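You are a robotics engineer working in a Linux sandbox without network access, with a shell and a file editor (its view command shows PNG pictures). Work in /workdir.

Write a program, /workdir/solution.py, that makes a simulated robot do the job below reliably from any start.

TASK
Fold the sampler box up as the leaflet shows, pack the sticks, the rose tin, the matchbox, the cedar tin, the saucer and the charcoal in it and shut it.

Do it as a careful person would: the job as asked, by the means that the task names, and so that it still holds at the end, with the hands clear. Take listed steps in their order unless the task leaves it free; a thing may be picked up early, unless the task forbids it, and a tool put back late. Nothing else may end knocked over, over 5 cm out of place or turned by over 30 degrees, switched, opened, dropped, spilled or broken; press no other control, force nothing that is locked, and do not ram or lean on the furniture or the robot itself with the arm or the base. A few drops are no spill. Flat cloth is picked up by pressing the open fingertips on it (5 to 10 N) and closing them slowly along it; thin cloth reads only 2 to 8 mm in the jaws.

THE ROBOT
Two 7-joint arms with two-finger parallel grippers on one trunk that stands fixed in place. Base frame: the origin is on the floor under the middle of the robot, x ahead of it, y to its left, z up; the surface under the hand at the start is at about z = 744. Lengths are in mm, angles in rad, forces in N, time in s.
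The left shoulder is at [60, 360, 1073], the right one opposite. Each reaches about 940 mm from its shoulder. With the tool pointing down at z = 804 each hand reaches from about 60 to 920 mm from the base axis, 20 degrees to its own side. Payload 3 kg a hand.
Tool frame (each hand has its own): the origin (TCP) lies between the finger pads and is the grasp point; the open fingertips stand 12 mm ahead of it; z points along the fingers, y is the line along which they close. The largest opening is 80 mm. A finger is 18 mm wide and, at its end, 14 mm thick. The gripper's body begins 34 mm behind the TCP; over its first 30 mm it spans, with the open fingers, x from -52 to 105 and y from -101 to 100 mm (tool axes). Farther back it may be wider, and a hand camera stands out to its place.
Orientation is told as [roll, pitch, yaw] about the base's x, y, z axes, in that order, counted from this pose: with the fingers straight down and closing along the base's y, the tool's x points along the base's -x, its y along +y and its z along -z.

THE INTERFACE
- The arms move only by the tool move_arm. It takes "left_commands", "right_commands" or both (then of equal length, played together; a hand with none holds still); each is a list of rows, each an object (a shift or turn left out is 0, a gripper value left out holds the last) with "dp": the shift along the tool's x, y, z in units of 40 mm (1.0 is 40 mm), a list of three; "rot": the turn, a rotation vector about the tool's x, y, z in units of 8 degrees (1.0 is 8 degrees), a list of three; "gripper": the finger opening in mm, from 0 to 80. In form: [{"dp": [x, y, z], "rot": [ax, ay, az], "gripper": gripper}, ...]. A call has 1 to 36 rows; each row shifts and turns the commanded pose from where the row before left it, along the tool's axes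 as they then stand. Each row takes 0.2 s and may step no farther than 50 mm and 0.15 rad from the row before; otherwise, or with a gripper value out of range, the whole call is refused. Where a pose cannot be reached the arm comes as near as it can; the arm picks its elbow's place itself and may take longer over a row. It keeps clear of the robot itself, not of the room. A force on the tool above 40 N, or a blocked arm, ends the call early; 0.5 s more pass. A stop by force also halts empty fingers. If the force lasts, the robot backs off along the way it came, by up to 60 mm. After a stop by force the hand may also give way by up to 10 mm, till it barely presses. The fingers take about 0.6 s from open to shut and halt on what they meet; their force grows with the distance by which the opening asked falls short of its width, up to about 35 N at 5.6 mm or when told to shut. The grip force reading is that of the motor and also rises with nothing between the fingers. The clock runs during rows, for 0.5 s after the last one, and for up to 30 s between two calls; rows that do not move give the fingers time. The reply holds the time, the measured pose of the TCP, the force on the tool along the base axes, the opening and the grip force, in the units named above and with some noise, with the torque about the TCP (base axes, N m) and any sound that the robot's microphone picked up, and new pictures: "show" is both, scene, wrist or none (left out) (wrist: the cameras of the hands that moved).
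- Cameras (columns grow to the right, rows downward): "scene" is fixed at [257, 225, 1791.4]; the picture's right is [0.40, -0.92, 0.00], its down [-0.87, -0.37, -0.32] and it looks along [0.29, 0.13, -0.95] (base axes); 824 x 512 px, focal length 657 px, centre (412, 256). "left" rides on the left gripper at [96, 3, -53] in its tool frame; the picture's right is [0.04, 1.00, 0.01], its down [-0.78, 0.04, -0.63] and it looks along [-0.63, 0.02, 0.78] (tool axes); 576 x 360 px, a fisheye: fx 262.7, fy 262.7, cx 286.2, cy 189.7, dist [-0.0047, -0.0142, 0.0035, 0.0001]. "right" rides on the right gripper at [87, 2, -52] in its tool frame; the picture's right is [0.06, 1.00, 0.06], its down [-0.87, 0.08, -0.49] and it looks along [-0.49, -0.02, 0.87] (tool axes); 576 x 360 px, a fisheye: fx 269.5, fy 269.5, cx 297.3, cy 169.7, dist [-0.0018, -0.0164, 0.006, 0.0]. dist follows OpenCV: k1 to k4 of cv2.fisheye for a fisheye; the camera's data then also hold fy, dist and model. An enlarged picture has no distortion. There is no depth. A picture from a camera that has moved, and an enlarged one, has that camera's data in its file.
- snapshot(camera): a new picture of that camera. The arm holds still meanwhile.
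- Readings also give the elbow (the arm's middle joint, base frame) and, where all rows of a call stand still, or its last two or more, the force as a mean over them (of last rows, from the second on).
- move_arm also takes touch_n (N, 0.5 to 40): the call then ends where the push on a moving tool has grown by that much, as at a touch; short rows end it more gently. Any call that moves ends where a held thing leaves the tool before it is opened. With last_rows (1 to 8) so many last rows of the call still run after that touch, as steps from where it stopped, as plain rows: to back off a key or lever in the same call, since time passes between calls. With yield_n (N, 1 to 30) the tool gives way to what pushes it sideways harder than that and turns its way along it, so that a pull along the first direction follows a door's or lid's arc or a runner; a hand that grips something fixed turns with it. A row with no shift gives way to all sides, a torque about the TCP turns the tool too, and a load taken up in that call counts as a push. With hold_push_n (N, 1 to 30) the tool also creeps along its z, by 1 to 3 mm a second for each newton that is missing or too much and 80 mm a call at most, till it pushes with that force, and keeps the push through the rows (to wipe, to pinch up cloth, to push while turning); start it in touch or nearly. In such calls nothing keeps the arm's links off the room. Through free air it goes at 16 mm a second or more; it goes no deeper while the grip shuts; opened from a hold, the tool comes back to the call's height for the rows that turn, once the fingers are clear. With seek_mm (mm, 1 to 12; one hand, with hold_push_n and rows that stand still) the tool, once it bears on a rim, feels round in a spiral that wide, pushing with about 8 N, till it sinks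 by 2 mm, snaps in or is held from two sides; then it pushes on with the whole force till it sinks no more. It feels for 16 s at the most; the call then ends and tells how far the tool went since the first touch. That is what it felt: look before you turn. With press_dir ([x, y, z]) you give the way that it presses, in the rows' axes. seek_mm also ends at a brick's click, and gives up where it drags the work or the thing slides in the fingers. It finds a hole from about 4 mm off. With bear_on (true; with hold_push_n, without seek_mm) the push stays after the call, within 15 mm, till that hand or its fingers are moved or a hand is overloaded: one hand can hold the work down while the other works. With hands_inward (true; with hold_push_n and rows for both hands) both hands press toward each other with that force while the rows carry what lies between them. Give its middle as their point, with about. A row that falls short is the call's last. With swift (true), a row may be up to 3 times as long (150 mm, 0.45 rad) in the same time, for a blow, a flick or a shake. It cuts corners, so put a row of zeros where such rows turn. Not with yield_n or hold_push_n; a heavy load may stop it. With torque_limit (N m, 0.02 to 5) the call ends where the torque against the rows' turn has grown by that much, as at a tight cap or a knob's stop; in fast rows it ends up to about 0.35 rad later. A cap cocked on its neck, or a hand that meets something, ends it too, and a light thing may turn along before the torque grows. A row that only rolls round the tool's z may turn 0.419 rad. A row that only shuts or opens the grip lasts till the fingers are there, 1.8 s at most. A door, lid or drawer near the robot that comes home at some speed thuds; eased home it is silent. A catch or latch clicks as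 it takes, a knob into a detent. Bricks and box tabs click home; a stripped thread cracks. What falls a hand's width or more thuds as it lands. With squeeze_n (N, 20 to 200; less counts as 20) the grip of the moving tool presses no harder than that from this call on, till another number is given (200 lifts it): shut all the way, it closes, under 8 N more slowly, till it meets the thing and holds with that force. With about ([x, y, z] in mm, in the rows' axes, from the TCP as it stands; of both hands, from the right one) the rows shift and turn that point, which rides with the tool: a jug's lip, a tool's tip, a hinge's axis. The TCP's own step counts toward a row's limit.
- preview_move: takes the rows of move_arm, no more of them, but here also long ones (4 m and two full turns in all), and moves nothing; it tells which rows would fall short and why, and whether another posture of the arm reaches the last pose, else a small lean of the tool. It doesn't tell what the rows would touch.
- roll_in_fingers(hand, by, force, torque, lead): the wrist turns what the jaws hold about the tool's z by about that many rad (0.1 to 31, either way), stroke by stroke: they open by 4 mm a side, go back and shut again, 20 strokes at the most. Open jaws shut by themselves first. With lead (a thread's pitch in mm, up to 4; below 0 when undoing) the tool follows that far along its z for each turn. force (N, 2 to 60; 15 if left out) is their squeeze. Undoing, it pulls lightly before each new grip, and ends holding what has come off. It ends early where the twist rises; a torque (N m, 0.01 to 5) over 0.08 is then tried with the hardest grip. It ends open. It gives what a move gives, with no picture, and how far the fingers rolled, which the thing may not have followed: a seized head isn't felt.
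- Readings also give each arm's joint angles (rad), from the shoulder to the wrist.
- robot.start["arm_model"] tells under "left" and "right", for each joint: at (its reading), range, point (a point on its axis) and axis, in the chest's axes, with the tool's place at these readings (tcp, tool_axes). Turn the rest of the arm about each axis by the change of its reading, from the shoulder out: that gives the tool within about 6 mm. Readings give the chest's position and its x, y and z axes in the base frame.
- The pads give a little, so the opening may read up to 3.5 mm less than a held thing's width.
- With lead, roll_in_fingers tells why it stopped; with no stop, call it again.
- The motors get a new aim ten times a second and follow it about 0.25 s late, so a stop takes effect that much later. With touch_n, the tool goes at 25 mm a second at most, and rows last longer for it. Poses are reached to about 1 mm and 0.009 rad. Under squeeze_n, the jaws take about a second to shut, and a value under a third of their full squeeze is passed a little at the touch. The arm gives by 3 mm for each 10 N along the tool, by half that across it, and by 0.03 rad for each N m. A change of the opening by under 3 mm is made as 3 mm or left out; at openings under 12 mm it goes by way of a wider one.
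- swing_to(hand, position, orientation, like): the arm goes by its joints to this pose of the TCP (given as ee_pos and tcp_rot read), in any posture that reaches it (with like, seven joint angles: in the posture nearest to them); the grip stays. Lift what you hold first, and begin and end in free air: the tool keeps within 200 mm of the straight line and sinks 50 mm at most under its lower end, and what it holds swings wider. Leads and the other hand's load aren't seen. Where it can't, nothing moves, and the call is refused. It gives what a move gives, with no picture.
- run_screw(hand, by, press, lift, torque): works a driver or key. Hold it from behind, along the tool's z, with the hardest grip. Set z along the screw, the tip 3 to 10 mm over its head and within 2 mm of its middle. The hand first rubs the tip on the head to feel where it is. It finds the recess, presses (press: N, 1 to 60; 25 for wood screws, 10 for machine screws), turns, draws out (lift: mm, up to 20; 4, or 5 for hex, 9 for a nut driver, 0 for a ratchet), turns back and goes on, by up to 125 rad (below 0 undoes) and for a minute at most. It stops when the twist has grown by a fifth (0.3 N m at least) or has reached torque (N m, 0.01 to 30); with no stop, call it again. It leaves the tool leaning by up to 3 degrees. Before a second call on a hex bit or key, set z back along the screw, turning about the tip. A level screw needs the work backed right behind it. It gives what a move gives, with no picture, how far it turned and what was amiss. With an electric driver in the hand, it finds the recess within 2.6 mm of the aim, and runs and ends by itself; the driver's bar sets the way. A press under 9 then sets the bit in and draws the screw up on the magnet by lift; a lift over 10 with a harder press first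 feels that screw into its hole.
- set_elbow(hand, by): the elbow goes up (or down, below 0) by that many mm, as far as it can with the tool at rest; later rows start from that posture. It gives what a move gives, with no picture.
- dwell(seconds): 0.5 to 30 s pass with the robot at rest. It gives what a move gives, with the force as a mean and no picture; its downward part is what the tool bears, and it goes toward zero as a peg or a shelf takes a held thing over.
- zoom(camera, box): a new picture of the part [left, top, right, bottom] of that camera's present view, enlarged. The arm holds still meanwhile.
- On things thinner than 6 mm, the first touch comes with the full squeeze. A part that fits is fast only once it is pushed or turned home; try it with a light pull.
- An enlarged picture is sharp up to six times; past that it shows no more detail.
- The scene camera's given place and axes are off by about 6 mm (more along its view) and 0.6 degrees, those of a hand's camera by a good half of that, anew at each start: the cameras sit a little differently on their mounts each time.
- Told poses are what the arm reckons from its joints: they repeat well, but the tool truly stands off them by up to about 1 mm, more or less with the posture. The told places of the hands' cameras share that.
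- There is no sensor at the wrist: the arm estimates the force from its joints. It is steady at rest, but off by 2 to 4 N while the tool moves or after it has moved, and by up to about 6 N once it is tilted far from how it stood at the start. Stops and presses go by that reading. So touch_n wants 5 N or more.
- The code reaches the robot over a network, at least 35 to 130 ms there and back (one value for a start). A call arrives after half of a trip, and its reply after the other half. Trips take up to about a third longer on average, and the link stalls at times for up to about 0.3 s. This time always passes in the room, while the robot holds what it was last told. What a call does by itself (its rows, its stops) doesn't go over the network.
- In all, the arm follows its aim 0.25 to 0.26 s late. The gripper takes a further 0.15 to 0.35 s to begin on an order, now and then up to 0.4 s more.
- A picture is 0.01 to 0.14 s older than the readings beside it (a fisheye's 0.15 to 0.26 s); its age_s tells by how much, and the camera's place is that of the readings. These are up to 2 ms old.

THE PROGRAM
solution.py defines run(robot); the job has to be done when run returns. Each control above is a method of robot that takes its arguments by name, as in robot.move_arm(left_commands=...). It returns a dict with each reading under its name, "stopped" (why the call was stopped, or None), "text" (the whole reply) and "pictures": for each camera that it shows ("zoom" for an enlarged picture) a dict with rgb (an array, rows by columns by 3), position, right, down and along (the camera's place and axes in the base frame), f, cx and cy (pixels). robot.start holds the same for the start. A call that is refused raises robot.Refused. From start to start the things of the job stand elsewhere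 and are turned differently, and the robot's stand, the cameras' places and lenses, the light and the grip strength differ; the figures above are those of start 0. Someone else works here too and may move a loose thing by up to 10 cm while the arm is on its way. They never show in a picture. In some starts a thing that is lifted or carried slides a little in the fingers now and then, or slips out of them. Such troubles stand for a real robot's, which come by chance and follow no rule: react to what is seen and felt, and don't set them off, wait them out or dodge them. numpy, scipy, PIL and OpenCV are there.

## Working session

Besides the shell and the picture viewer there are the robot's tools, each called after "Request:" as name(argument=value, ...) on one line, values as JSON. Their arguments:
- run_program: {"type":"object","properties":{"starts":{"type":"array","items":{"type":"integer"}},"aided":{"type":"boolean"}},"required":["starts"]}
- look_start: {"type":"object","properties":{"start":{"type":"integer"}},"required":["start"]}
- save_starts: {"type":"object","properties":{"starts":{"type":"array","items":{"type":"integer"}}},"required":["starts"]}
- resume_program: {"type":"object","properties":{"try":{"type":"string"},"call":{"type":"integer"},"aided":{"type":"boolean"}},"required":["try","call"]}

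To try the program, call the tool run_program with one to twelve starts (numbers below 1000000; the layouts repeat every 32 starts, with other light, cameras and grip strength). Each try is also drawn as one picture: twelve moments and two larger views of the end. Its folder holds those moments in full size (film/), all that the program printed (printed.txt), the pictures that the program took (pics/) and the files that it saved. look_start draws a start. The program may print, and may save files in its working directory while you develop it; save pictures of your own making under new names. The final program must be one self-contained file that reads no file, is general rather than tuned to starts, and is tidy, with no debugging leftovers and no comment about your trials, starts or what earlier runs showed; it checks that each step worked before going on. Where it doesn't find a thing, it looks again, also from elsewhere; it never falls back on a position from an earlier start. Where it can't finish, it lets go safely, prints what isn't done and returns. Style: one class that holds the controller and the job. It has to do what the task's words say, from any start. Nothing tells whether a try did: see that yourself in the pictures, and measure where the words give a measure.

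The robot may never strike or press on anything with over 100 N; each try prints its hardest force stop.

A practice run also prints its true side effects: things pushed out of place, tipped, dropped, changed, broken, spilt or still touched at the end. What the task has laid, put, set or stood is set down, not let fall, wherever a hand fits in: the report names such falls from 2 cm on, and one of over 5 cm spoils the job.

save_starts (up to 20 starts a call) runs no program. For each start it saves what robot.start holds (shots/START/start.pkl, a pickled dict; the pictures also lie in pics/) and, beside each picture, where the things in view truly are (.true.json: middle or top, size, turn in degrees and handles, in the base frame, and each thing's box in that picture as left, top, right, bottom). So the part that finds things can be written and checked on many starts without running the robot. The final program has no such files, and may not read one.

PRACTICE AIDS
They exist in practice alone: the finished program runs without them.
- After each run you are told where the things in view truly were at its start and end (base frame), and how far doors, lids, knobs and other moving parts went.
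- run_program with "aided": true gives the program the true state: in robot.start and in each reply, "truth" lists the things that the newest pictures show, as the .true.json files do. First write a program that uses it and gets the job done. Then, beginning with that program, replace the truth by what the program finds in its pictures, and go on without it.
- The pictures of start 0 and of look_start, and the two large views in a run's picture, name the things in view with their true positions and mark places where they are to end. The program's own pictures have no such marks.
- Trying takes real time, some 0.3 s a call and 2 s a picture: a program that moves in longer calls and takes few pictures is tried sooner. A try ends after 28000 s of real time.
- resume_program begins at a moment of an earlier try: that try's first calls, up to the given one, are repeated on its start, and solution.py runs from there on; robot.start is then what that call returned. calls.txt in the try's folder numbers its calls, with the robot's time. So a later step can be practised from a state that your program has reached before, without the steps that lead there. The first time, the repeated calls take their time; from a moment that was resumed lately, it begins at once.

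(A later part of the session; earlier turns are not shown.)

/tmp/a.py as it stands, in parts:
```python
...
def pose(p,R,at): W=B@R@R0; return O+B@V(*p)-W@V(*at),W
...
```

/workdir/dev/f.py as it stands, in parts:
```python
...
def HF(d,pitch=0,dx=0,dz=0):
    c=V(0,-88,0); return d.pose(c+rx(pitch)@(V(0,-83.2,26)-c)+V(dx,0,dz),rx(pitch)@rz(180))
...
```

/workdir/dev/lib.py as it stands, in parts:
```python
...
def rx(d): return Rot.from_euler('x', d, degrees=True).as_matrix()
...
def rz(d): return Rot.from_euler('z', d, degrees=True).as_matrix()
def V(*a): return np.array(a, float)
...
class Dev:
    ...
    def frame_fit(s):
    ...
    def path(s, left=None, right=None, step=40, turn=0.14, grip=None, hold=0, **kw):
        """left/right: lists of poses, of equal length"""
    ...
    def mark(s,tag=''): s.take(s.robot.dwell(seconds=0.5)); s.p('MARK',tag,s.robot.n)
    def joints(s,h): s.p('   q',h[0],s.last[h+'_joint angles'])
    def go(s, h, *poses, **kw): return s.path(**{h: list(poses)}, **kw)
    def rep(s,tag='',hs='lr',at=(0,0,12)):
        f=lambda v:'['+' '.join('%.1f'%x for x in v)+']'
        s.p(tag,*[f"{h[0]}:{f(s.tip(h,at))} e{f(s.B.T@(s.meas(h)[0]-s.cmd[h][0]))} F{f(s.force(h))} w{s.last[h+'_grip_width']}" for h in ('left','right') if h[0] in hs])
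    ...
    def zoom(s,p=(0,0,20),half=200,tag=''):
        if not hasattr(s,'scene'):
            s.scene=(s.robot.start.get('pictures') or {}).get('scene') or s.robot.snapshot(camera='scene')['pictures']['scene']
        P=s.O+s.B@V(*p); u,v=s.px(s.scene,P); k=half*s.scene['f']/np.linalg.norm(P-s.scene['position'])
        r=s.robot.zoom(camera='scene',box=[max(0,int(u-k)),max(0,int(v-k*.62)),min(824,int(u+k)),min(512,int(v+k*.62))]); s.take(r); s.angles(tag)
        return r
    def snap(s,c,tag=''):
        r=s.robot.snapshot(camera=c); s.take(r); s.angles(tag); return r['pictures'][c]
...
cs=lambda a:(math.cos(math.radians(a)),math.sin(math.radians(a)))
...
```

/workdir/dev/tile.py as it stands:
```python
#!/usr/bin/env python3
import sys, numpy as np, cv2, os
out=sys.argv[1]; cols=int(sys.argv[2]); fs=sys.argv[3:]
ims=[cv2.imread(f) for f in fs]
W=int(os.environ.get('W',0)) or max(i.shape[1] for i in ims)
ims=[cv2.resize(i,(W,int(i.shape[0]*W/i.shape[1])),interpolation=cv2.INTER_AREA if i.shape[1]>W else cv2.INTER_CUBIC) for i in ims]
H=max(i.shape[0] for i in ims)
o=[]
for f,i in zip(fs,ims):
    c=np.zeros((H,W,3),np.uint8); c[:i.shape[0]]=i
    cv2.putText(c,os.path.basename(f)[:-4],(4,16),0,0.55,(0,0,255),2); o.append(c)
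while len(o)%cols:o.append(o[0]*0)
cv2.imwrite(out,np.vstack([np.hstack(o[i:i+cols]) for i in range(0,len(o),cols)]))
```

```bash
cd /workdir && cat runs/048_start19/log.txt | sed -E "s/ (FW|IW|WT|LFE|RFE|LS|RS)=-?[0-9]+//g" | cut -c1-200 | head -40; W=700 dev/tile.py out/a.png 2 runs/048_start19/pics/236_left.png runs/048_start19/pics/239_zoom.png runs/048_start19/pics/238_scene.png runs/048_start19/pics/172_left.png
```

```text
swing l:[-20.0 260.2 200.0] e[0.1 0.2 0.0] F[1.1 0.8 -2.3] w0.0 r:[0.4 -83.9 25.4] e[0.4 -0.8 -0.6] F[2.7 1.2 0.3] w9.4
   q l [-1.326, 0.747, 1.712, 2.477, -0.904, 1.028, -0.553]
MARK swung 131
hooked l:[-68.4 232.2 22.7] e[-0.1 0.2 0.0] F[-1.6 1.0 -1.8] w79.9 r:[0.4 -83.9 25.5] e[0.4 -0.8 -0.5] F[3.6 2.6 -2.1] w9.4
   >>  BW=7 FLAP=1 LBE=85 LID=7 LW=1 RBE=85 box[0.1 0.8 1. ] yaw0.0 tilt0
   >>  BW=7 FLAP=1 LBE=85 LID=7 LW=1 RBE=85 box[0.1 0.8 1. ] yaw0.0 tilt0
bent l:[-69.6 233.7 3.5] e[-0.5 1.7 -0.5] F[-2.1 5.8 0.8] w79.9 r:[0.7 -83.7 25.1] e[0.7 -0.6 7.1] F[-1.7 -0.3 21.4] w9.4
   >>  FLAP=1 LBE=85 LID=1 LW=34 RBE=85 box[1.1 0.8 1. ] yaw0.0 tilt0
bent l:[-68.6 233.3 8.5] e[-0.1 1.3 1.9] F[-2.8 5.3 4.1] w79.9 r:[0.9 -83.7 25.1] e[0.9 -0.6 7.1] F[-1.4 1.1 20.5] w9.4
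   >>  FLAP=1 LBE=85 LW=50 RBE=85 box[1.1 0.8 1. ] yaw-1.0 tilt0
in l:[-63.2 233.1 12.0] e[-1.0 1.1 2.2] F[-7.7 6.9 8.0] w67.7 r:[1.2 -83.6 25.3] e[1.2 -0.5 7.3] F[2.1 2.6 19.1] w9.4
   >>  FLAP=1 LBE=85 LW=68 RBE=85 box[2.1 0.8 1. ] yaw-1.0 tilt0
in l:[-57.6 232.5 15.3] e[-2.1 0.5 2.7] F[-7.0 5.3 7.2] w55.4 r:[1.7 -83.7 25.2] e[1.7 -0.6 7.2] F[2.2 0.8 21.2] w9.4
   >>  FLAP=1 LBE=85 LW=84 RBE=85 box[ 4.1 -0.2  1. ] yaw-2.0 tilt0
in l:[-51.4 231.9 17.1] e[-1.8 -0.0 2.7] F[-7.3 3.0 10.5] w44.6 r:[1.8 -84.1 24.9] e[1.8 -1.0 6.9] F[3.3 -0.1 21.7] w9.4
   >>  FLAP=1 LBE=85 LW=100 RBE=85 box[ 4.1 -0.2  1. ] yaw-2.0 tilt0
flat l:[-36.6 231.2 1.8] e[-1.8 -0.7 2.6] F[-6.5 2.1 6.5] w46.1 r:[2.7 -83.7 24.9] e[2.7 -0.6 6.9] F[4.4 -0.2 20.0] w9.7
   >>  FLAP=1 LBE=85 LW=86 RBE=85 box[ 8.1 -0.1  1. ] yaw-4.0 tilt0
   >>  FLAP=1 LID=4 LW=51 box[7.1 0.9 1. ] yaw-4.0 tilt0
MARK near wing 153
   q l [-1.134, 0.649, 1.478, 2.599, -1.023, 0.778, -0.387]
hooked l:[68.4 232.5 22.6] e[0.1 0.5 -0.1] F[0.0 0.0 -1.1] w79.9 r:[-0.2 -86.8 25.3] e[-0.2 0.1 -1.1] F[2.6 1.2 -1.3] w9.4
   >>  BW=-6 FLAP=1 LID=3 LW=51 RBE=85 box[ 0.1 -0.2 12. ] yaw0.0 tilt7
   >>  BW=8 FLAP=1 LID=5 LW=51 RBE=85 RW=2 box[ 1.1 -0.2  1. ] yaw0.0 tilt0
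bent l:[69.2 233.7 4.1] e[0.2 1.7 0.1] F[2.3 5.0 -0.4] w79.9 r:[1.1 -83.6 24.8] e[1.1 -0.5 6.8] F[-0.9 -4.1 19.0] w9.4
   >>  BW=1 FLAP=1 LBE=85 LW=51 RBE=85 RW=36 box[ 1.1 -0.2  1. ] yaw0.0 tilt0
bent l:[68.5 233.6 8.6] e[-0.1 1.6 2.0] F[0.8 6.9 3.5] w79.9 r:[1.1 -83.5 24.7] e[1.1 -0.4 6.7] F[-1.1 -3.9 19.2] w9.4
   >>  FLAP=1 LBE=85 LW=51 RBE=85 RW=53 box[ 1.1 -0.2  1. ] yaw0.0 tilt0
in l:[63.3 233.4 12.6] e[1.0 1.5 2.8] F[5.5 3.6 4.9] w68.0 r:[1.3 -83.5 24.7] e[1.2 -0.4 6.7] F[-0.5 -3.3 19.6] w9.4
   >>  FLAP=1 LBE=85 LW=51 RBE=85 RW=74 box[ 0.1 -0.2  1. ] yaw0.0 tilt0
in l:[57.4 232.7 15.3] e[1.8 0.7 2.7] F[7.6 1.2 5.8] w55.4 r:[1.4 -83.5 24.7] e[1.3 -0.4 6.7] F[0.0 -2.4 19.0] w9.4
   >>  FLAP=1 LW=51 RBE=85 RW=96 box[ 0.1 -0.2  1. ] yaw0.0 tilt0
in l:[51.4 232.8 17.3] e[1.8 0.8 2.9] F[6.1 1.9 5.6] w44.3 r:[1.4 -83.4 24.7] e[1.3 -0.3 6.7] F[-0.9 -1.9 19.7] w9.4
   >>  FLAP=1 LBE=85 LW=51 RBE=85 RW=112 box[0.1 0.8 1. ] yaw0.0 tilt0
flat l:[34.6 231.7 6.0] e[-0.4 -0.2 6.8] F[-2.6 0.8 17.9] w44.3 r:[1.4 -83.3 24.7] e[1.3 -0.2 6.7] F[0.3 -1.7 18.0] w9.4
   >>  FLAP=1 LBE=85 LW=51 RBE=85 RW=172 box[0.1 0.8 1. ] yaw1.0 tilt0
   >>  LID=3 RW=91 box[0.1 0.8 1. ] yaw1.0 tilt0
MARK far wing 176
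   q l [-0.808, 0.744, 1.185, 2.196, -0.949, 0.881, -0.585]
hooked l:[-0.2 285.8 22.6] e[-0.2 0.5 -0.1] F[0.7 1.0 -2.1] w79.6 r:[0.0 -87.2 25.3] e[0.0 -0.3 -1.1] F[1.8 1.2 0.8] w9.4
```

View /workdir/out/a.png

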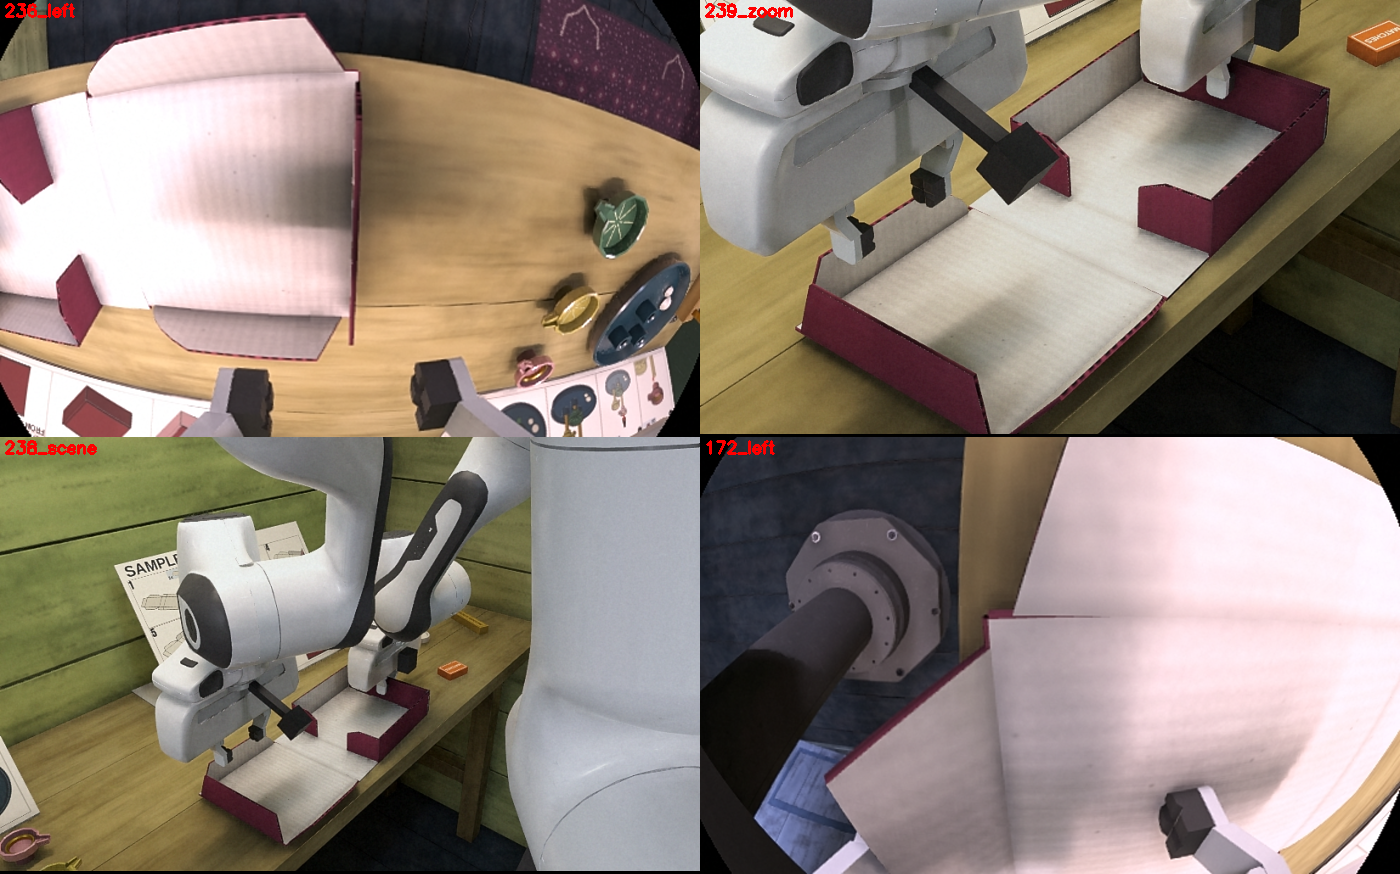

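```bash
cd /workdir && cat >> dev/f.py <<'EOF'
def tuck2(d,hinge,out,yaw):
    out=V(*out); ax=np.cross(V(0,0,1),out); sg=round(out@rz(yaw)[:,1])
    def P(u,z,l,f,w=80):
        return d.pose(V(*hinge,z)+u*out,Rot.from_rotvec(ax*math.radians(l)).as_matrix()@rz(yaw),(0,f*sg*w/2,12))
    d.go('left',P(-40,120,0,-1),grip=80); d.go('left',P(-40,20,0,-1),step=20); d.go('left',P(-50,8,0,-1),P(-55,2,0,-1),P(-55,-1,-8,-1),step=3); d.rep('bent'); d.snap('left')
    for w,l in ((68,-15),(57,-22),(46,-25),(36,-25)):
        d.go('left',P(-55,-3-14*cs(l)[1],l,-1,w),grip=w,turn=.05,step=3); d.rep('in'); d.snap('left')
    d.go('left',P(-56,3,-15,-1,36),P(-59,3,-5,-1,36),P(-25,-2,3,1,36),step=3,turn=.07,hold=1); d.rep('flat'); d.snap('left')
    d.go('left',P(-20,20,0,1,36),P(8,35,0,1,36),P(8,120,0,1,36),step=20); d.snap('left')
EOF
cat > dev/m.py <<'EOF'
def main(d,robot):
    d.snap('left'); d.frame_fit()
    tuck2(d,(-82.2,225),(-1,0,0),-90); d.mark('near wing'); d.joints('left')
    d.go('right',HF(d),grip=40,hold=3); d.go('right',HF(d,dz=70)); d.snap('left'); d.frame_fit()
    H=lambda y,z:d.pose((0,y,z),rx(30)@rz(90),(9,0,12))
    d.go('right',H(-84,90),grip=60); d.go('right',H(-84,56),step=15); d.go('right',H(-84,47),step=2,hold=1); d.rep('hold'); d.joints('right')
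    P=lambda y,z,l,w=80:d.pose((0,y,z),rx(-l),(0,w/2,12))
    A=lambda a,r,l:P(86.5+r*cs(a)[0],1.5+r*cs(a)[1],l)
    d.go('left',P(315,120,25),grip=80); d.go('left',P(315,25,25),step=20); d.go('left',P(312,8,25),step=4); d.snap('left'); d.mark('behind')
    d.go('left',A(1.8,208,25),step=4); d.rep('touch'); d.snap('left')
    d.go('left',A(6,207,25),A(12,206,25),A(20,203,25),step=12); d.rep('lift'); d.snap('left')
    d.go('left',A(35,198,25),A(50,195,25),A(65,192,22),A(80,188,18),A(95,183,14),step=25); d.rep('up'); d.snap('left'); d.zoom((0,80,100),240); d.mark('up')
EOF
dev/mk dev/m.py 048_start19 199
```

```text
(no output)
```

Request:
resume_program(try="048_start19", call=199, aided=true)

```text
start 19: the program ran to its end; ended at 274 s after 36 calls; force stops 0; side effects: sampler roll is still touched; sampler lid is still touched; picture: runs/049_start19/film.png
truly, at the start (base frame, mm): sampler box middle [532.0, -71.0, 739.0], turned -15.0 degrees; sticks middle [502.0, -563.0, 748.0], turned -30.0 degrees; sampler box inside top [532.0, -69.0, 741.0], turned -15.0 degrees; rose tin middle [621.0, -540.0, 749.0], turned 9.0 degrees; matchbox middle [433.0, -312.0, 746.0], turned 71.0 degrees; cedar tin middle [674.0, -407.0, 749.0], turned 176.0 degrees; saucer middle [564.0, -416.0, 746.0], turned -179.0 degrees; charcoal middle [598.0, -337.0, 748.0], turned -97.0 degrees; sampler box left side middle [424.0, -41.0, 739.0], turned to 0.0 degrees (shut 90.0, open 0.0); sampler box left back ear middle [454.0, 65.0, 739.0], turned to 0.0 degrees (shut 90.0, open 0.0); sampler box back wall middle [561.0, 37.0, 739.0], turned to -0.0 degrees (shut 90.0, open 0.0); sampler box left front ear middle [395.0, -150.0, 739.0], turned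 to -0.0 degrees (shut 90.0, open 0.0); sampler box front wall middle [502.0, -178.0, 739.0], turned to -0.0 degrees (shut 90.0, open 0.0); sampler box right side middle [639.0, -100.0, 739.0], turned to 0.0 degrees (shut 90.0, open 0.0); sampler box right back ear middle [668.0, 7.0, 739.0], turned to 0.0 degrees (shut 90.0, open 0.0); sampler box wall top middle [495.0, -205.0, 739.0], turned to -0.0 degrees (shut 90.0, open 0.0)
truly, at the end (base frame, mm): sampler box middle [498.0, -64.0, 739.0], turned -1.0 degrees; sticks middle [502.0, -563.0, 748.0], turned -30.0 degrees; sampler box inside top [499.0, -62.0, 741.0], turned -1.0 degrees; rose tin middle [621.0, -540.0, 749.0], turned 9.0 degrees; matchbox middle [433.0, -312.0, 746.0], turned 71.0 degrees; cedar tin middle [674.0, -407.0, 749.0], turned 176.0 degrees; saucer middle [564.0, -416.0, 746.0], turned -179.0 degrees; charcoal middle [598.0, -337.0, 748.0], turned -97.0 degrees; sampler box lid flap middle [500.0, 7.0, 946.0], turned to 91.4 degrees (shut 90.0, open 0.0); sampler box wall top middle [497.0, -147.0, 789.0], turned to 84.8 degrees (shut 90.0, open 0.0); sampler box inner wall middle [497.0, -143.0, 765.0], turned to 94.3 degrees (shut 90.0, open 0.0); sampler box front wall middle [497.0, -150.0, 764.0], turned to 89.9 degrees (shut 90.0, open 0.0); sampler box left front ear middle [439.0, -146.0, 764.0], turned to 89.6 degrees (shut 90.0, open 0.0); sampler box right front ear middle [554.0, -148.0, 764.0], turned to 89.7 degrees (shut 90.0, open 0.0); sampler box lid middle [501.0, 34.0, 867.0], turned to 25.0 degrees (shut 90.0, open 0.0); sampler box left lid wing middle [418.0, 16.0, 868.0], turned to 90.4 degrees (shut 90.0, open 0.0)
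truly, parts that move: sampler box left side turns from 90 (shut) to 0 (open) degrees: 0 at the start, 0 to 89 on the way, 89 at the end; sampler box left back ear turns from 90 (shut) to 0 (open) degrees: 0 at the start, 0 to 85.2 on the way, 85.1 at the end; sampler box back wall turns from 90 (shut) to 0 (open) degrees: -0 at the start, -0.1 to -0 on the way, -0 at the end; sampler box left front ear turns from 90 (shut) to 0 (open) degrees: -0 at the start, -0 to 90.1 on the way, 89.6 at the end; sampler box front wall turns from 90 (shut) to 0 (open) degrees: -0 at the start, -0 to 90.3 on the way, 89.9 at the end; sampler box right side turns from 90 (shut) to 0 (open) degrees: 0 at the start, 0 to 89 on the way, 89 at the end; sampler box right back ear turns from 90 (shut) to 0 (open) degrees: 0 at the start, 0 to 85 on the way, 85 at the end; sampler box wall top turns from 90 (shut) to 0 (open) degrees: -0 at the start, -0 to 84.8 on the way, 84.8 at the end
```

```bash
cd /workdir && P=6 dev/s
```

```text
runs/049_start19
   >>  FLAP=92 LBE=85 LID=4 LW=51 RBE=85 RW=91 box[ 2.1 -0.2  1. ] yaw-1.0 tilt0
bent l:[-66.2 224.9 8.8] e[0.4 -0.1 4.2] F[-3.0 1.5 8.1] w79.6 r:[0.4 -83.9 24.5] e[1.6 -0.8 6.5] F[-0.6 -4.1 17.2] w9.4
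   >>  FLAP=92 LBE=85 LW=56 RBE=85 RW=91 box[ 0.4 -0.2  1. ] yaw-1.0 tilt0
in l:[-61.2 224.9 13.1] e[-1.4 -0.1 3.7] F[-7.8 1.3 8.6] w67.0 r:[0.5 -83.9 24.5] e[1.7 -0.8 6.5] F[-0.9 -3.3 16.9] w9.4
   >>  FLAP=92 LBE=85 LW=79 RBE=85 RW=91 box[ 0.4 -0.2  1. ] yaw-1.0 tilt0
in l:[-54.9 225.4 17.0] e[-1.4 0.3 4.2] F[-8.2 4.1 11.7] w56.2 r:[0.7 -83.9 24.5] e[1.9 -0.8 6.5] F[1.1 -2.6 15.7] w9.4
   >>  FLAP=92 LBE=85 LW=97 RBE=85 RW=91 box[ 1.4 -0.2  1. ] yaw-1.0 tilt0
in l:[-49.7 225.2 17.0] e[-1.7 0.1 4.4] F[-7.8 3.4 11.5] w45.4 r:[0.8 -83.9 24.5] e[2.0 -0.8 6.5] F[1.3 -2.5 14.9] w9.4
   >>  FLAP=92 LBE=85 LW=112 RBE=85 RW=91 box[ 1.4 -0.2  1. ] yaw-1.0 tilt0
in l:[-44.7 225.2 15.1] e[-1.2 0.2 4.6] F[-7.9 2.7 13.5] w35.6 r:[0.8 -83.9 24.5] e[2.0 -0.8 6.5] F[0.9 -2.6 15.7] w9.4
   >>  FLAP=92 LBE=85 LW=130 RBE=85 RW=91 box[ 1.4 -0.2  1. ] yaw-1.0 tilt0
flat l:[-39.3 224.5 5.7] e[0.0 -0.5 6.8] F[-3.5 4.5 18.8] w36.4 r:[0.8 -83.7 24.7] e[2.0 -0.6 6.7] F[1.3 -2.5 16.0] w9.4
   >>  FLAP=92 LBE=85 LW=172 RBE=85 RW=91 box[ 1.4 -0.2  1. ] yaw-1.0 tilt0
   >>  FLAP=92 LID=3 LW=90 box[ 2.4 -0.1  1. ] yaw-1.0 tilt0
MARK near wing 217
   q l [-0.834, 0.07, 1.3, 2.674, -0.15, 0.456, -0.979]
   >>  LW=90 box[ 1.4 -0.2  1. ] yaw-1.0 tilt0
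hold l:[-77.1 224.0 120.3] e[-0.1 0.0 0.3] F[0.0 -0.4 -2.0] w36.4 r:[-0.0 -75.8 56.9] e[-0.0 0.3 5.3] F[-1.9 0.4 20.3] w60.5
   q r [-2.011, -0.475, 2.417, 2.388, 1.515, 0.759, -2.402]
   >>  FLAP=91 LBE=85 LID=3 LW=90 RW=91 box[-0.1 -0.1  1. ] yaw-1.0 tilt0
MARK behind 228
touch l:[1.3 261.0 26.1] e[1.2 2.8 1.2] F[0.3 7.6 -1.7] w79.9 r:[0.2 -75.8 56.8] e[0.2 0.3 5.3] F[-1.4 0.6 19.1] w60.5
   >>  FLAP=91 LID=4 LW=90 RW=91 box[-0.1 -0.1  1. ] yaw-1.0 tilt0
lift l:[-0.3 240.9 88.0] e[-0.3 -0.1 0.2] F[0.7 -0.2 -4.1] w79.9 r:[0.4 -75.9 56.7] e[0.4 0.2 5.2] F[-0.8 0.3 17.8] w60.5
   >>  FLAP=91 LID=10 LW=90 box[-0.1 -1.1  1. ] yaw-1.0 tilt0
   note: ['left hand out of reach, approached as far as the arm can: row 14 (row 14: the arm would meet the other arm; short by 7.0 mm and 0.017 rad)']
ABORT l:[0.1 55.4 196.8] e[0.0 0.0 0.0] F[0.9 1.4 -2.6] w79.9 r:[0.5 -76.3 56.8] e[0.5 -0.2 5.3] F[-1.8 0.9 18.4] w60.5
   q l [-0.236, 0.279, 0.897, 2.25, 0.021, 0.557, 0.588]
   q r [-2.032, -0.468, 2.438, 2.388, 1.506, 0.747, -2.402]
   >>  FLAP=91 LID=25 LW=90 box[-0.1 -1.1  1. ] yaw-1.0 tilt0
```

View /workdir/out/a.png

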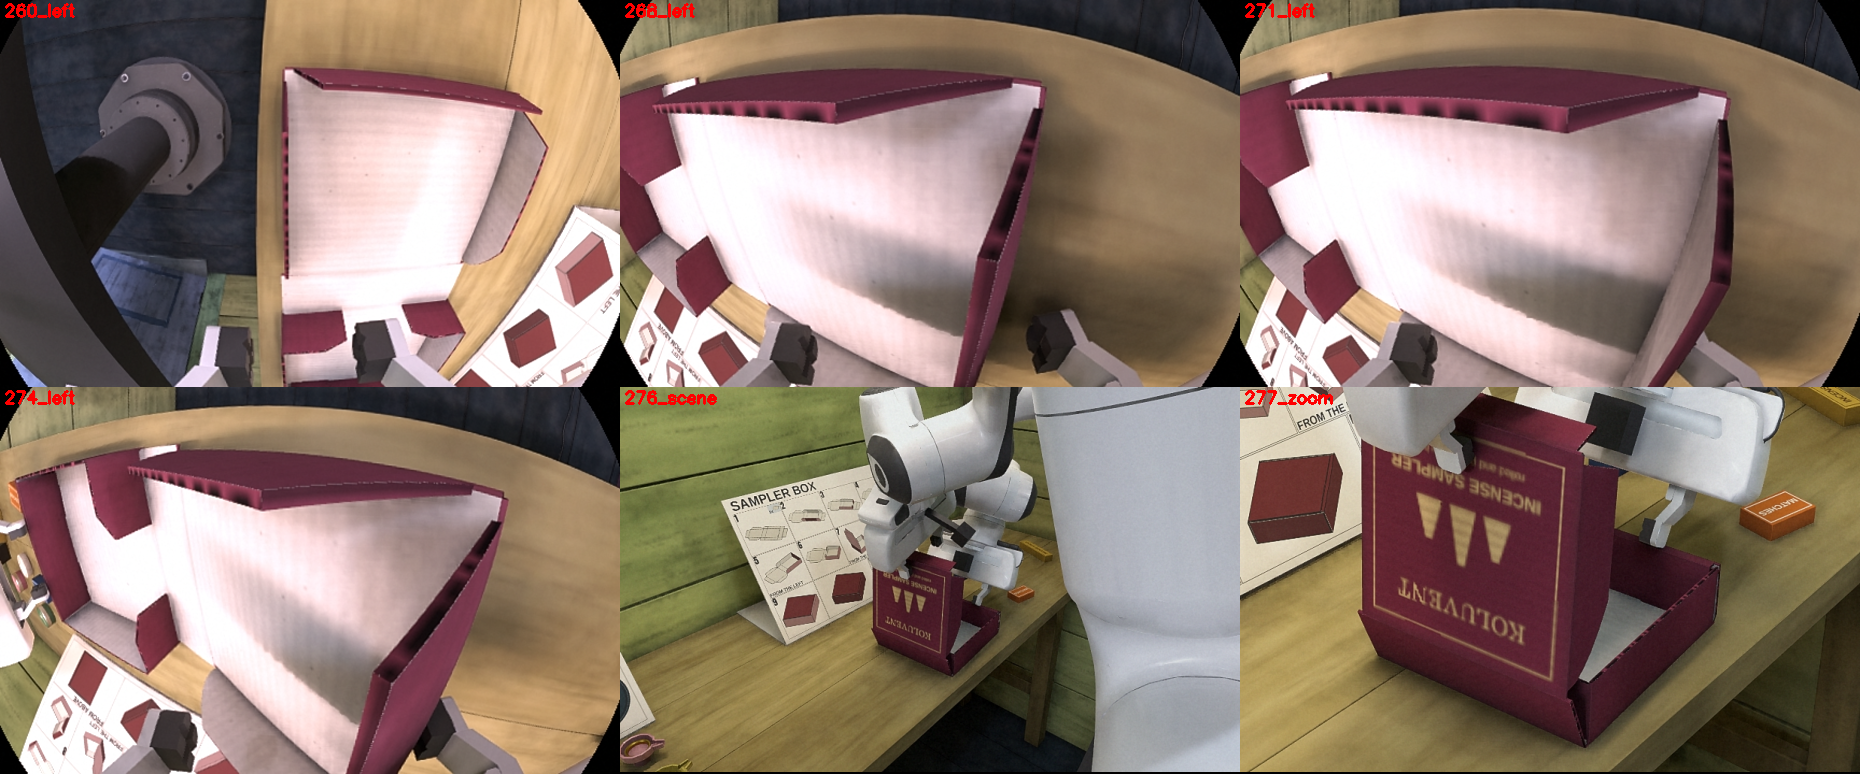

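```bash
cd /workdir && cat > dev/m.py <<'EOF'
def main(d,robot):
    H=lambda y,z:d.pose((0,y,z),rx(30)@rz(90),(9,0,12))
    P=lambda y,z,l,w=80:d.pose((0,y,z),rx(-l),(0,w/2,12))
    A=lambda a,r,l:P(86.5+r*cs(a)[0],1.5+r*cs(a)[1],l)
    C=lambda b,f,s,l,w=80:P(86.5+49*cs(b)[0]+s*cs(f)[0]+1.5*cs(f)[1],1.5+49*cs(b)[1]+s*cs(f)[1]-1.5*cs(f)[0],l,w)
    d.go('left',A(1.8,208,25),step=4)
    d.go('left',A(6,207,25),A(12,206,25),A(20,203,25),step=12)
    d.go('left',A(35,198,25),A(50,195,25),A(65,192,26),A(80,188,28),C(70,94,140,30),step=25); d.rep('up')
    d.path(left=[C(76,102,136,30)],right=[H(-84,47)],step=25); d.rep('up')
    d.go('right',H(-90,65),H(-200,130)); d.zoom((0,40,80),200); d.mark('up')
    d.go('left',C(82,110,133,25),C(89,122,130,18),C(90,135,125,10),step=20); d.rep('135'); d.snap('left'); d.zoom((0,0,50),160)
    d.go('left',C(90,150,120,0),C(90,160,116,-6),step=15); d.rep('160'); d.snap('left'); d.zoom((0,0,50),160); d.mark('160')
    for w in (60,45,40):
        d.go('left',C(90,161,116,-8,w),grip=w,step=5); d.rep('w'); d.snap('left')
    d.zoom((0,0,50),160)
    for f in (164,167,170):
        d.go('left',C(90,f,116,-10,40),step=3); d.rep('f'); d.snap('left')
    d.zoom((0,0,50),160); d.mark('170')
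    d.go('left',C(90,172,116,-4,60),grip=60,step=3); d.go('left',C(90,180,120,3,60),step=3,hold=1); d.rep('down'); d.snap('left'); d.zoom((0,0,50),160)
    d.go('left',C(90,183,122,3,60),step=2,hold=1); d.rep('press'); d.snap('left')
    d.go('left',P(-30,120,0,60),step=15); d.snap('left'); d.zoom((0,0,50),160)
EOF
dev/mk dev/m.py 049_start19 228
```

```text
(no output)
```

Request:
resume_program(try="049_start19", call=228, aided=true)

```text
start 19: the program ran to its end; ended at 298 s after 39 calls; force stops 0; side effects: none; picture: runs/050_start19/film.png
truly, at the start (base frame, mm): sampler box middle [532.0, -71.0, 739.0], turned -15.0 degrees; sticks middle [502.0, -563.0, 748.0], turned -30.0 degrees; sampler box inside top [532.0, -69.0, 741.0], turned -15.0 degrees; rose tin middle [621.0, -540.0, 749.0], turned 9.0 degrees; matchbox middle [433.0, -312.0, 746.0], turned 71.0 degrees; cedar tin middle [674.0, -407.0, 749.0], turned 176.0 degrees; saucer middle [564.0, -416.0, 746.0], turned -179.0 degrees; charcoal middle [598.0, -337.0, 748.0], turned -97.0 degrees; sampler box left side middle [424.0, -41.0, 739.0], turned to 0.0 degrees (shut 90.0, open 0.0); sampler box left back ear middle [454.0, 65.0, 739.0], turned to 0.0 degrees (shut 90.0, open 0.0); sampler box back wall middle [561.0, 37.0, 739.0], turned to -0.0 degrees (shut 90.0, open 0.0); sampler box left front ear middle [395.0, -150.0, 739.0], turned to -0.0 degrees (shut 90.0, open 0.0); sampler box front wall middle [502.0, -178.0, 739.0], turned to -0.0 degrees (shut 90.0, open 0.0); sampler box right side middle [639.0, -100.0, 739.0], turned to 0.0 degrees (shut 90.0, open 0.0); sampler box right back ear middle [668.0, 7.0, 739.0], turned to 0.0 degrees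 (shut 90.0, open 0.0); sampler box wall top middle [495.0, -205.0, 739.0], turned to -0.0 degrees (shut 90.0, open 0.0)
truly, at the end (base frame, mm): sampler box middle [486.0, -281.0, 739.0], turned -7.0 degrees; sticks middle [502.0, -563.0, 748.0], turned -30.0 degrees; sampler box inside top [486.0, -279.0, 741.0], turned -7.0 degrees; rose tin middle [621.0, -540.0, 749.0], turned 9.0 degrees; cedar tin middle [674.0, -407.0, 749.0], turned 176.0 degrees; charcoal middle [598.0, -337.0, 748.0], turned -97.0 degrees; sampler box lid middle [511.0, -77.0, 794.0], turned to 6.1 degrees (shut 90.0, open 0.0); sampler box left lid wing middle [429.0, -74.0, 813.0], turned to 90.4 degrees (shut 90.0, open 0.0); sampler box lid flap middle [518.0, -15.0, 850.0], turned to 89.0 degrees (shut 90.0, open 0.0); sampler box right lid wing middle [591.0, -93.0, 813.0], turned to 90.9 degrees (shut 90.0, open 0.0); sampler box back wall middle [499.0, -172.0, 748.0], turned to 21.2 degrees (shut 90.0, open 0.0); sampler box left back ear middle [437.0, -189.0, 764.0], turned to 85.2 degrees (shut 90.0, open 0.0); sampler box wall top middle [476.0, -364.0, 789.0], turned to 84.9 degrees (shut 90.0, open 0.0); sampler box right back ear middle [556.0, -203.0, 764.0], turned to 85.0 degrees (shut 90.0, open 0.0); sampler box right side middle [573.0, -291.0, 764.0], turned to 89.0 degrees (shut 90.0, open 0.0); sampler box left side middle [400.0, -271.0, 764.0], turned to 89.0 degrees (shut 90.0, open 0.0)
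truly, parts that move: sampler box left side turns from 90 (shut) to 0 (open) degrees: 0 at the start, 0 to 89 on the way, 89 at the end; sampler box left back ear turns from 90 (shut) to 0 (open) degrees: 0 at the start, 0 to 87.9 on the way, 85.2 at the end; sampler box back wall turns from 90 (shut) to 0 (open) degrees: -0 at the start, -0.1 to 76.7 on the way, 21.2 at the end; sampler box left front ear turns from 90 (shut) to 0 (open) degrees: -0 at the start, -0 to -0 on the way, -0 at the end; sampler box front wall turns from 90 (shut) to 0 (open) degrees: -0 at the start, -0 to 90.3 on the way, 89.4 at the end; sampler box right side turns from 90 (shut) to 0 (open) degrees: 0 at the start, 0 to 89 on the way, 89 at the end; sampler box right back ear turns from 90 (shut) to 0 (open) degrees: 0 at the start, 0 to 85.3 on the way, 85 at the end; sampler box wall top turns from 90 (shut) to 0 (open) degrees: -0 at the start, -0 to 84.9 on the way, 84.9 at the end
```

```bash
cd /workdir && P=20 W=480 dev/s 4
```

```text
runs/050_start19
up l:[-0.1 60.1 207.6] e[-0.1 -0.3 0.3] F[0.5 1.2 -2.2] w79.9 r:[0.6 -76.4 56.6] e[0.6 -0.3 5.1] F[-0.7 2.4 18.2] w60.5
up l:[0.6 36.8 202.7] e[0.6 -0.2 0.3] F[1.3 1.2 -1.4] w79.9 r:[0.6 -76.3 56.6] e[0.6 -0.2 5.1] F[0.1 2.3 18.4] w60.5
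   >>  BW=24 FLAP=91 LBE=85 RBE=85 box[  -7.  -218.3    1. ] yaw-7.0 tilt0
MARK up 236
135 l:[0.5 -40.7 146.7] e[0.5 -0.4 -0.2] F[-0.4 0.2 -1.4] w79.9 r:[-0.2 -192.9 132.6] e[-0.2 -0.7 -1.9] F[3.4 2.4 0.1] w60.5
   >>  FLAP=91 LBE=85 LID=7 LW=90 RBE=85 RW=91 box[  -7.  -218.3    1. ] yaw-7.0 tilt0
   >>  FLAP=91 LBE=85 LID=7 LW=90 RBE=85 RW=91 box[  -7.  -218.3    1. ] yaw-7.0 tilt0
160 l:[0.5 -62.4 87.9] e[0.5 -0.7 0.5] F[-0.9 -0.1 -0.1] w79.9 r:[-0.3 -192.3 132.7] e[-0.3 -0.1 -1.8] F[1.5 2.6 0.4] w60.5
   >>  BW=24 FLAP=91 LBE=85 LID=7 LW=90 RBE=85 RW=91 box[  -7.  -218.3    1. ] yaw-7.0 tilt0
   >>  BW=24 FLAP=91 LBE=85 LID=7 LW=90 RBE=85 RW=91 box[  -7.  -218.3    1. ] yaw-7.0 tilt0
MARK 160 243
w l:[0.1 -52.7 85.9] e[0.1 -0.2 0.4] F[0.6 -0.5 -1.5] w59.8 r:[-0.2 -192.5 132.6] e[-0.2 -0.3 -1.9] F[2.8 2.4 1.5] w60.5
   >>  BW=24 FLAP=91 LBE=85 LID=7 LW=90 RBE=85 RW=91 box[  -7.  -218.3    1. ] yaw-7.0 tilt0
w l:[0.2 -45.4 86.4] e[0.3 -0.3 -0.1] F[-0.7 -1.6 -0.8] w44.6 r:[-0.2 -192.5 132.6] e[-0.2 -0.3 -1.9] F[2.8 2.4 1.5] w60.5
   >>  BW=24 FLAP=91 LBE=85 LID=7 LW=90 RBE=85 RW=91 box[  -7.  -218.3    1. ] yaw-7.0 tilt0
w l:[0.9 -42.7 87.0] e[0.9 -0.1 0.1] F[-1.2 -0.8 -0.8] w40.0 r:[-0.1 -192.5 132.6] e[-0.1 -0.3 -1.9] F[2.8 2.4 1.5] w60.5
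   >>  BW=24 FLAP=91 LBE=85 LID=7 LW=90 RBE=85 RW=91 box[  -7.  -218.3    1. ] yaw-7.0 tilt0
   >>  BW=24 FLAP=91 LBE=85 LID=7 LW=90 RBE=85 RW=91 box[  -7.  -218.3    1. ] yaw-7.0 tilt0
f l:[0.7 -44.7 80.9] e[0.7 -0.4 0.4] F[0.2 0.6 -0.1] w40.0 r:[-0.2 -192.5 132.6] e[-0.2 -0.3 -1.9] F[2.8 2.6 1.1] w60.5
   >>  BW=24 FLAP=91 LBE=85 LID=7 LW=90 RBE=85 RW=91 box[  -7.  -218.3    1. ] yaw-7.0 tilt0
f l:[0.3 -46.6 74.5] e[0.3 -0.7 -0.1] F[0.4 2.5 0.5] w40.0 r:[-0.2 -192.5 132.6] e[-0.2 -0.3 -1.9] F[2.8 2.8 1.1] w60.5
   >>  BW=23 FLAP=91 LBE=85 LID=7 LW=90 RBE=85 RW=91 box[  -7.  -218.3    1. ] yaw-7.0 tilt0
f l:[0.6 -47.8 69.3] e[0.6 -0.6 0.6] F[-0.1 1.6 -0.1] w40.0 r:[-0.1 -192.5 132.6] e[-0.1 -0.3 -1.9] F[2.9 2.8 1.1] w60.5
   >>  BW=22 FLAP=91 LBE=85 LID=6 LW=90 RBE=85 RW=91 box[  -7.  -218.3    1. ] yaw-7.0 tilt0
   >>  BW=22 FLAP=91 LBE=85 LID=6 LW=90 RBE=85 RW=91 box[  -7.  -218.3    1. ] yaw-7.0 tilt0
MARK 170 258
down l:[0.7 -63.8 53.5] e[0.7 -0.4 -0.1] F[0.5 -0.3 -1.3] w59.8 r:[-0.1 -192.5 132.6] e[-0.1 -0.3 -1.9] F[3.9 2.5 -1.2] w60.5
   >>  BW=21 FLAP=89 LBE=85 LID=6 LW=90 RBE=85 RW=91 box[  -7.  -218.3    4. ] yaw-7.0 tilt2
   >>  BW=21 FLAP=89 LBE=85 LID=6 LW=90 RBE=85 RW=91 box[  -7.  -218.3    4. ] yaw-7.0 tilt2
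press l:[0.4 -66.0 47.3] e[0.4 -0.6 0.1] F[-0.8 -0.1 -0.7] w59.8 r:[-0.2 -192.5 132.7] e[-0.2 -0.3 -1.8] F[3.8 2.6 -1.1] w60.5
   >>  BW=21 FLAP=89 LBE=85 LID=6 LW=90 RBE=85 RW=91 box[  -7.  -218.3    7. ] yaw-7.0 tilt4
   >>  BW=21 FLAP=89 LBE=85 LID=6 LW=90 RBE=85 RW=91 box[  -7.  -218.3    1. ] yaw-7.0 tilt0
   >>  BW=21 FLAP=89 LBE=85 LID=6 LW=90 RBE=85 RW=91 box[  -7.  -218.3    1. ] yaw-7.0 tilt0
```

View /workdir/out/a.png

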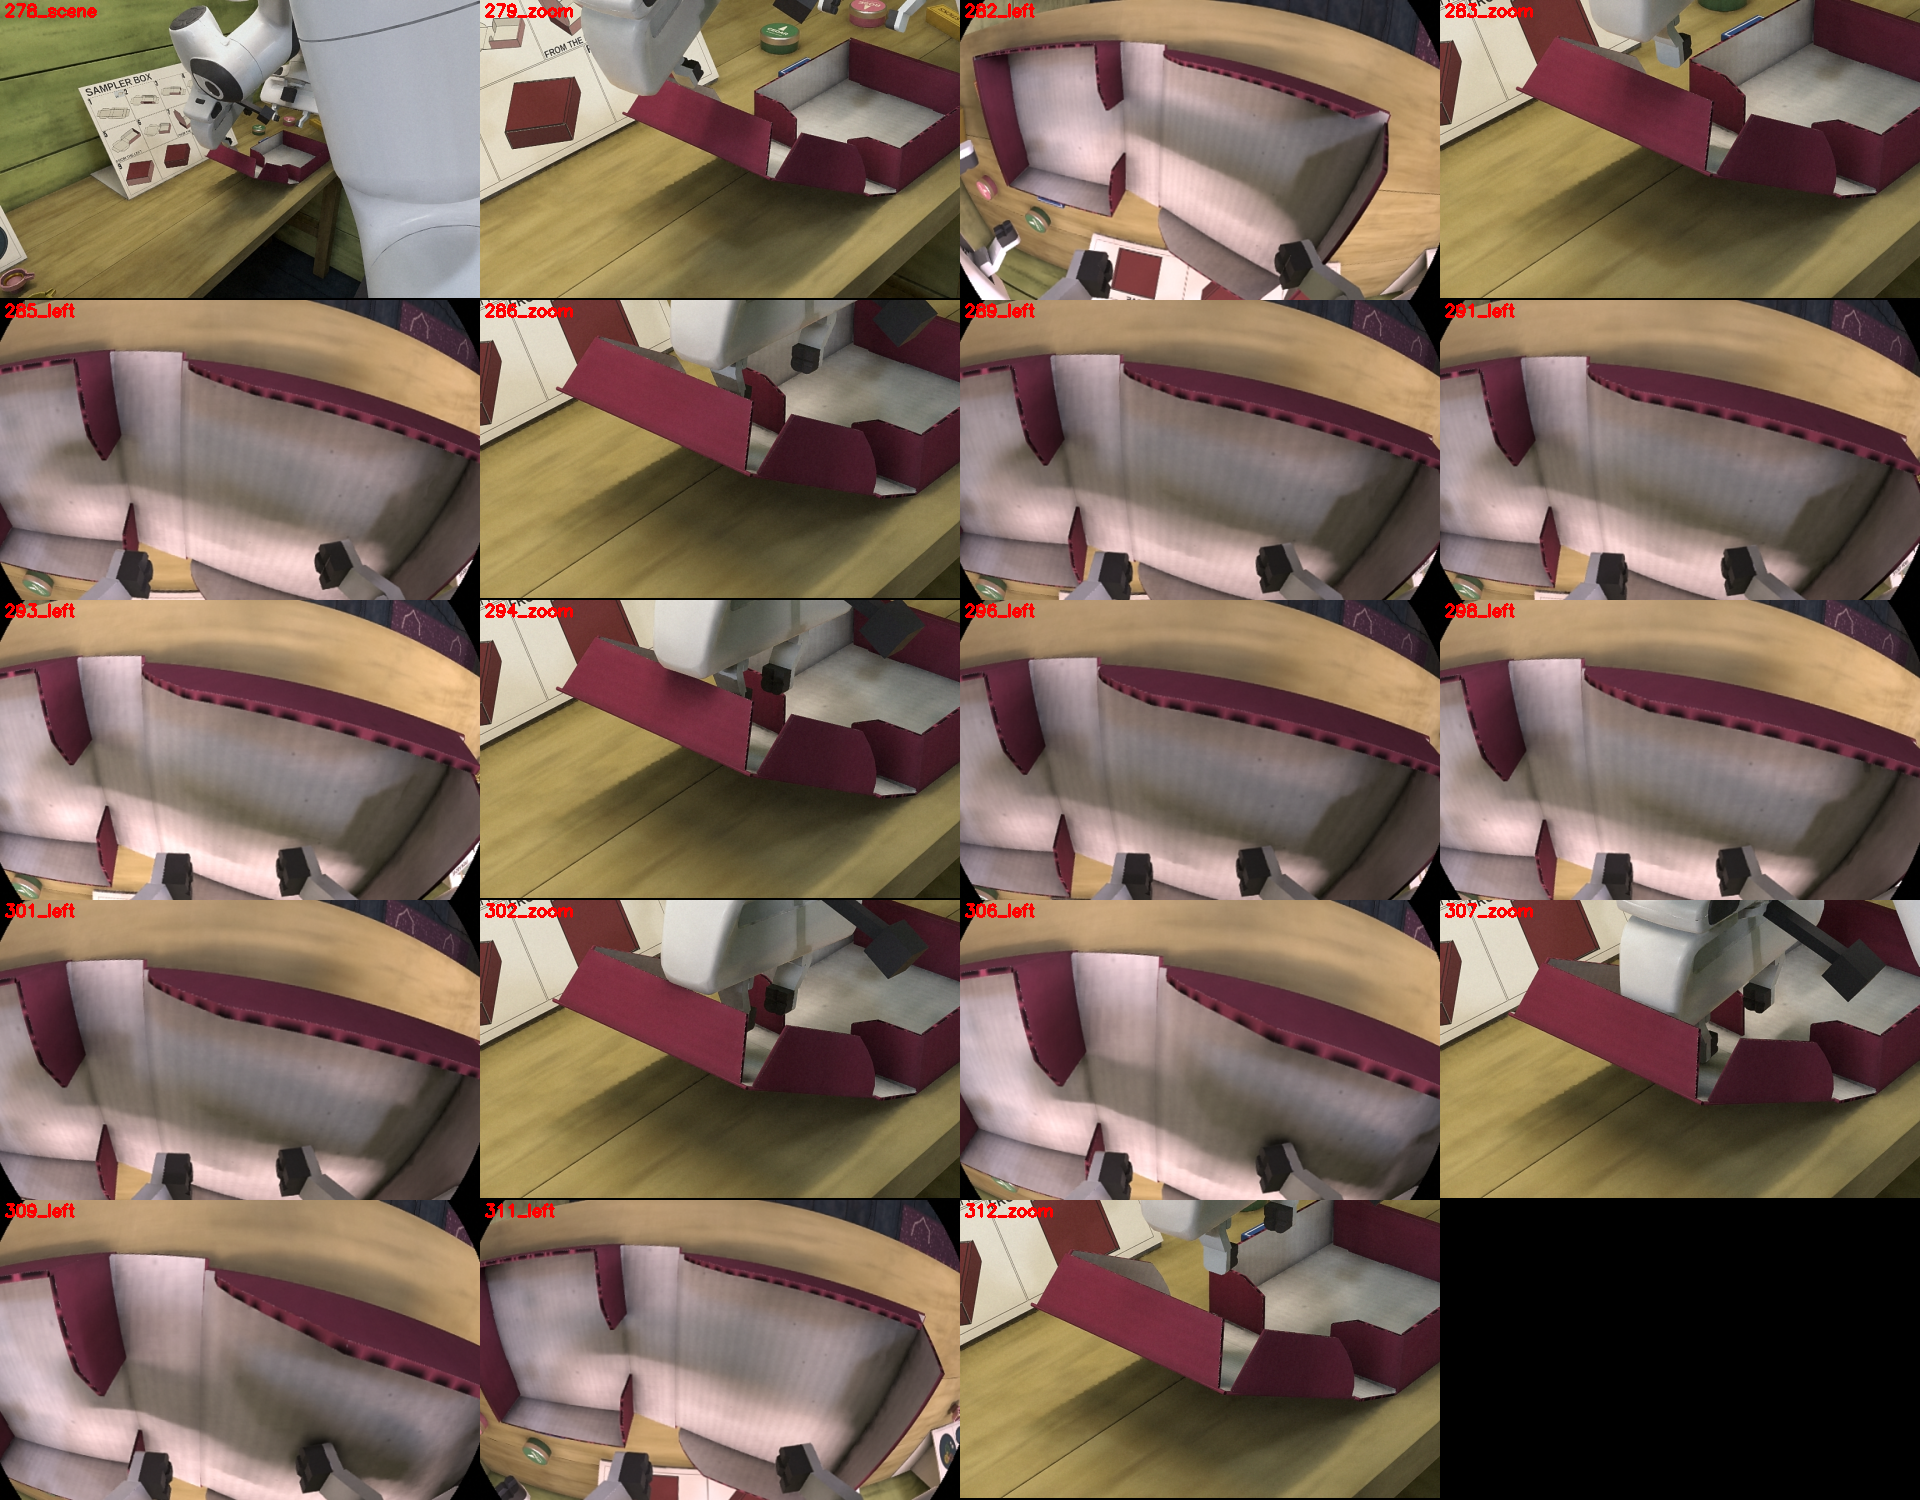

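```bash
cd /workdir
cat > dev/m.py <<'EOF'
def main(d,robot):
    H=lambda y,z,l=42:d.pose((0,y,z),rx(l)@rz(90),(9,0,12))
    P=lambda y,z,l,w=80:d.pose((0,y,z),rx(-l),(0,w/2,12))
    A=lambda a,r,l:P(86.5+r*cs(a)[0],1.5+r*cs(a)[1],l)
    C=lambda b,f,s,l,w=80:P(86.5+49*cs(b)[0]+s*cs(f)[0]+1.5*cs(f)[1],1.5+49*cs(b)[1]+s*cs(f)[1]-1.5*cs(f)[0],l,w)
    d.go('right',H(-84,60,30),H(-84,60),step=5); d.go('right',H(-84,47),step=2,hold=1); d.rep('hold'); d.joints('right')
    d.go('left',A(1.8,208,25),step=4)
    d.go('left',A(6,207,25),A(12,206,25),A(20,203,25),step=12)
    d.go('left',A(35,198,25),A(50,195,25),A(65,192,26),A(80,188,28),C(70,94,140,30),step=25); d.rep('up')
    d.go('left',C(82,110,133,35),C(89,122,130,40),C(90,135,125,42),step=20); d.rep('135'); d.snap('left'); d.zoom((0,0,50),160)
    d.go('left',C(90,148,122,42),step=15); d.rep('148'); d.snap('left'); d.snap('right')
    d.go('right',H(-86,54),step=2); d.go('right',H(-110,62),H(-230,130)); d.zoom((0,0,50),160); d.mark('up')
    d.go('left',C(90,150,120,20),C(90,152,120,0),C(90,160,116,-6),step=15); d.rep('160'); d.snap('left'); d.mark('160')
    for w in (60,45,40):
        d.go('left',C(90,161,116,-8,w),grip=w,step=5); d.rep('w','l')
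    d.snap('left'); d.zoom((0,0,50),160)
    for f in (164,167,170):
        d.go('left',C(90,f,116,-10,40),step=3); d.rep('f','l'); d.snap('left')
    d.mark('170')
    d.go('left',C(90,172,116,-4,60),grip=60,step=3); d.go('left',C(90,180,120,3,60),step=3,hold=1); d.rep('down','l'); d.snap('left')
    d.go('left',C(90,183,122,3,60),step=2,hold=1); d.rep('press','l')
    d.go('left',P(-30,120,0,60),step=15); d.zoom((0,0,50),160)
EOF
dev/mk dev/m.py 049_start19 228
```

```text
(no output)
```

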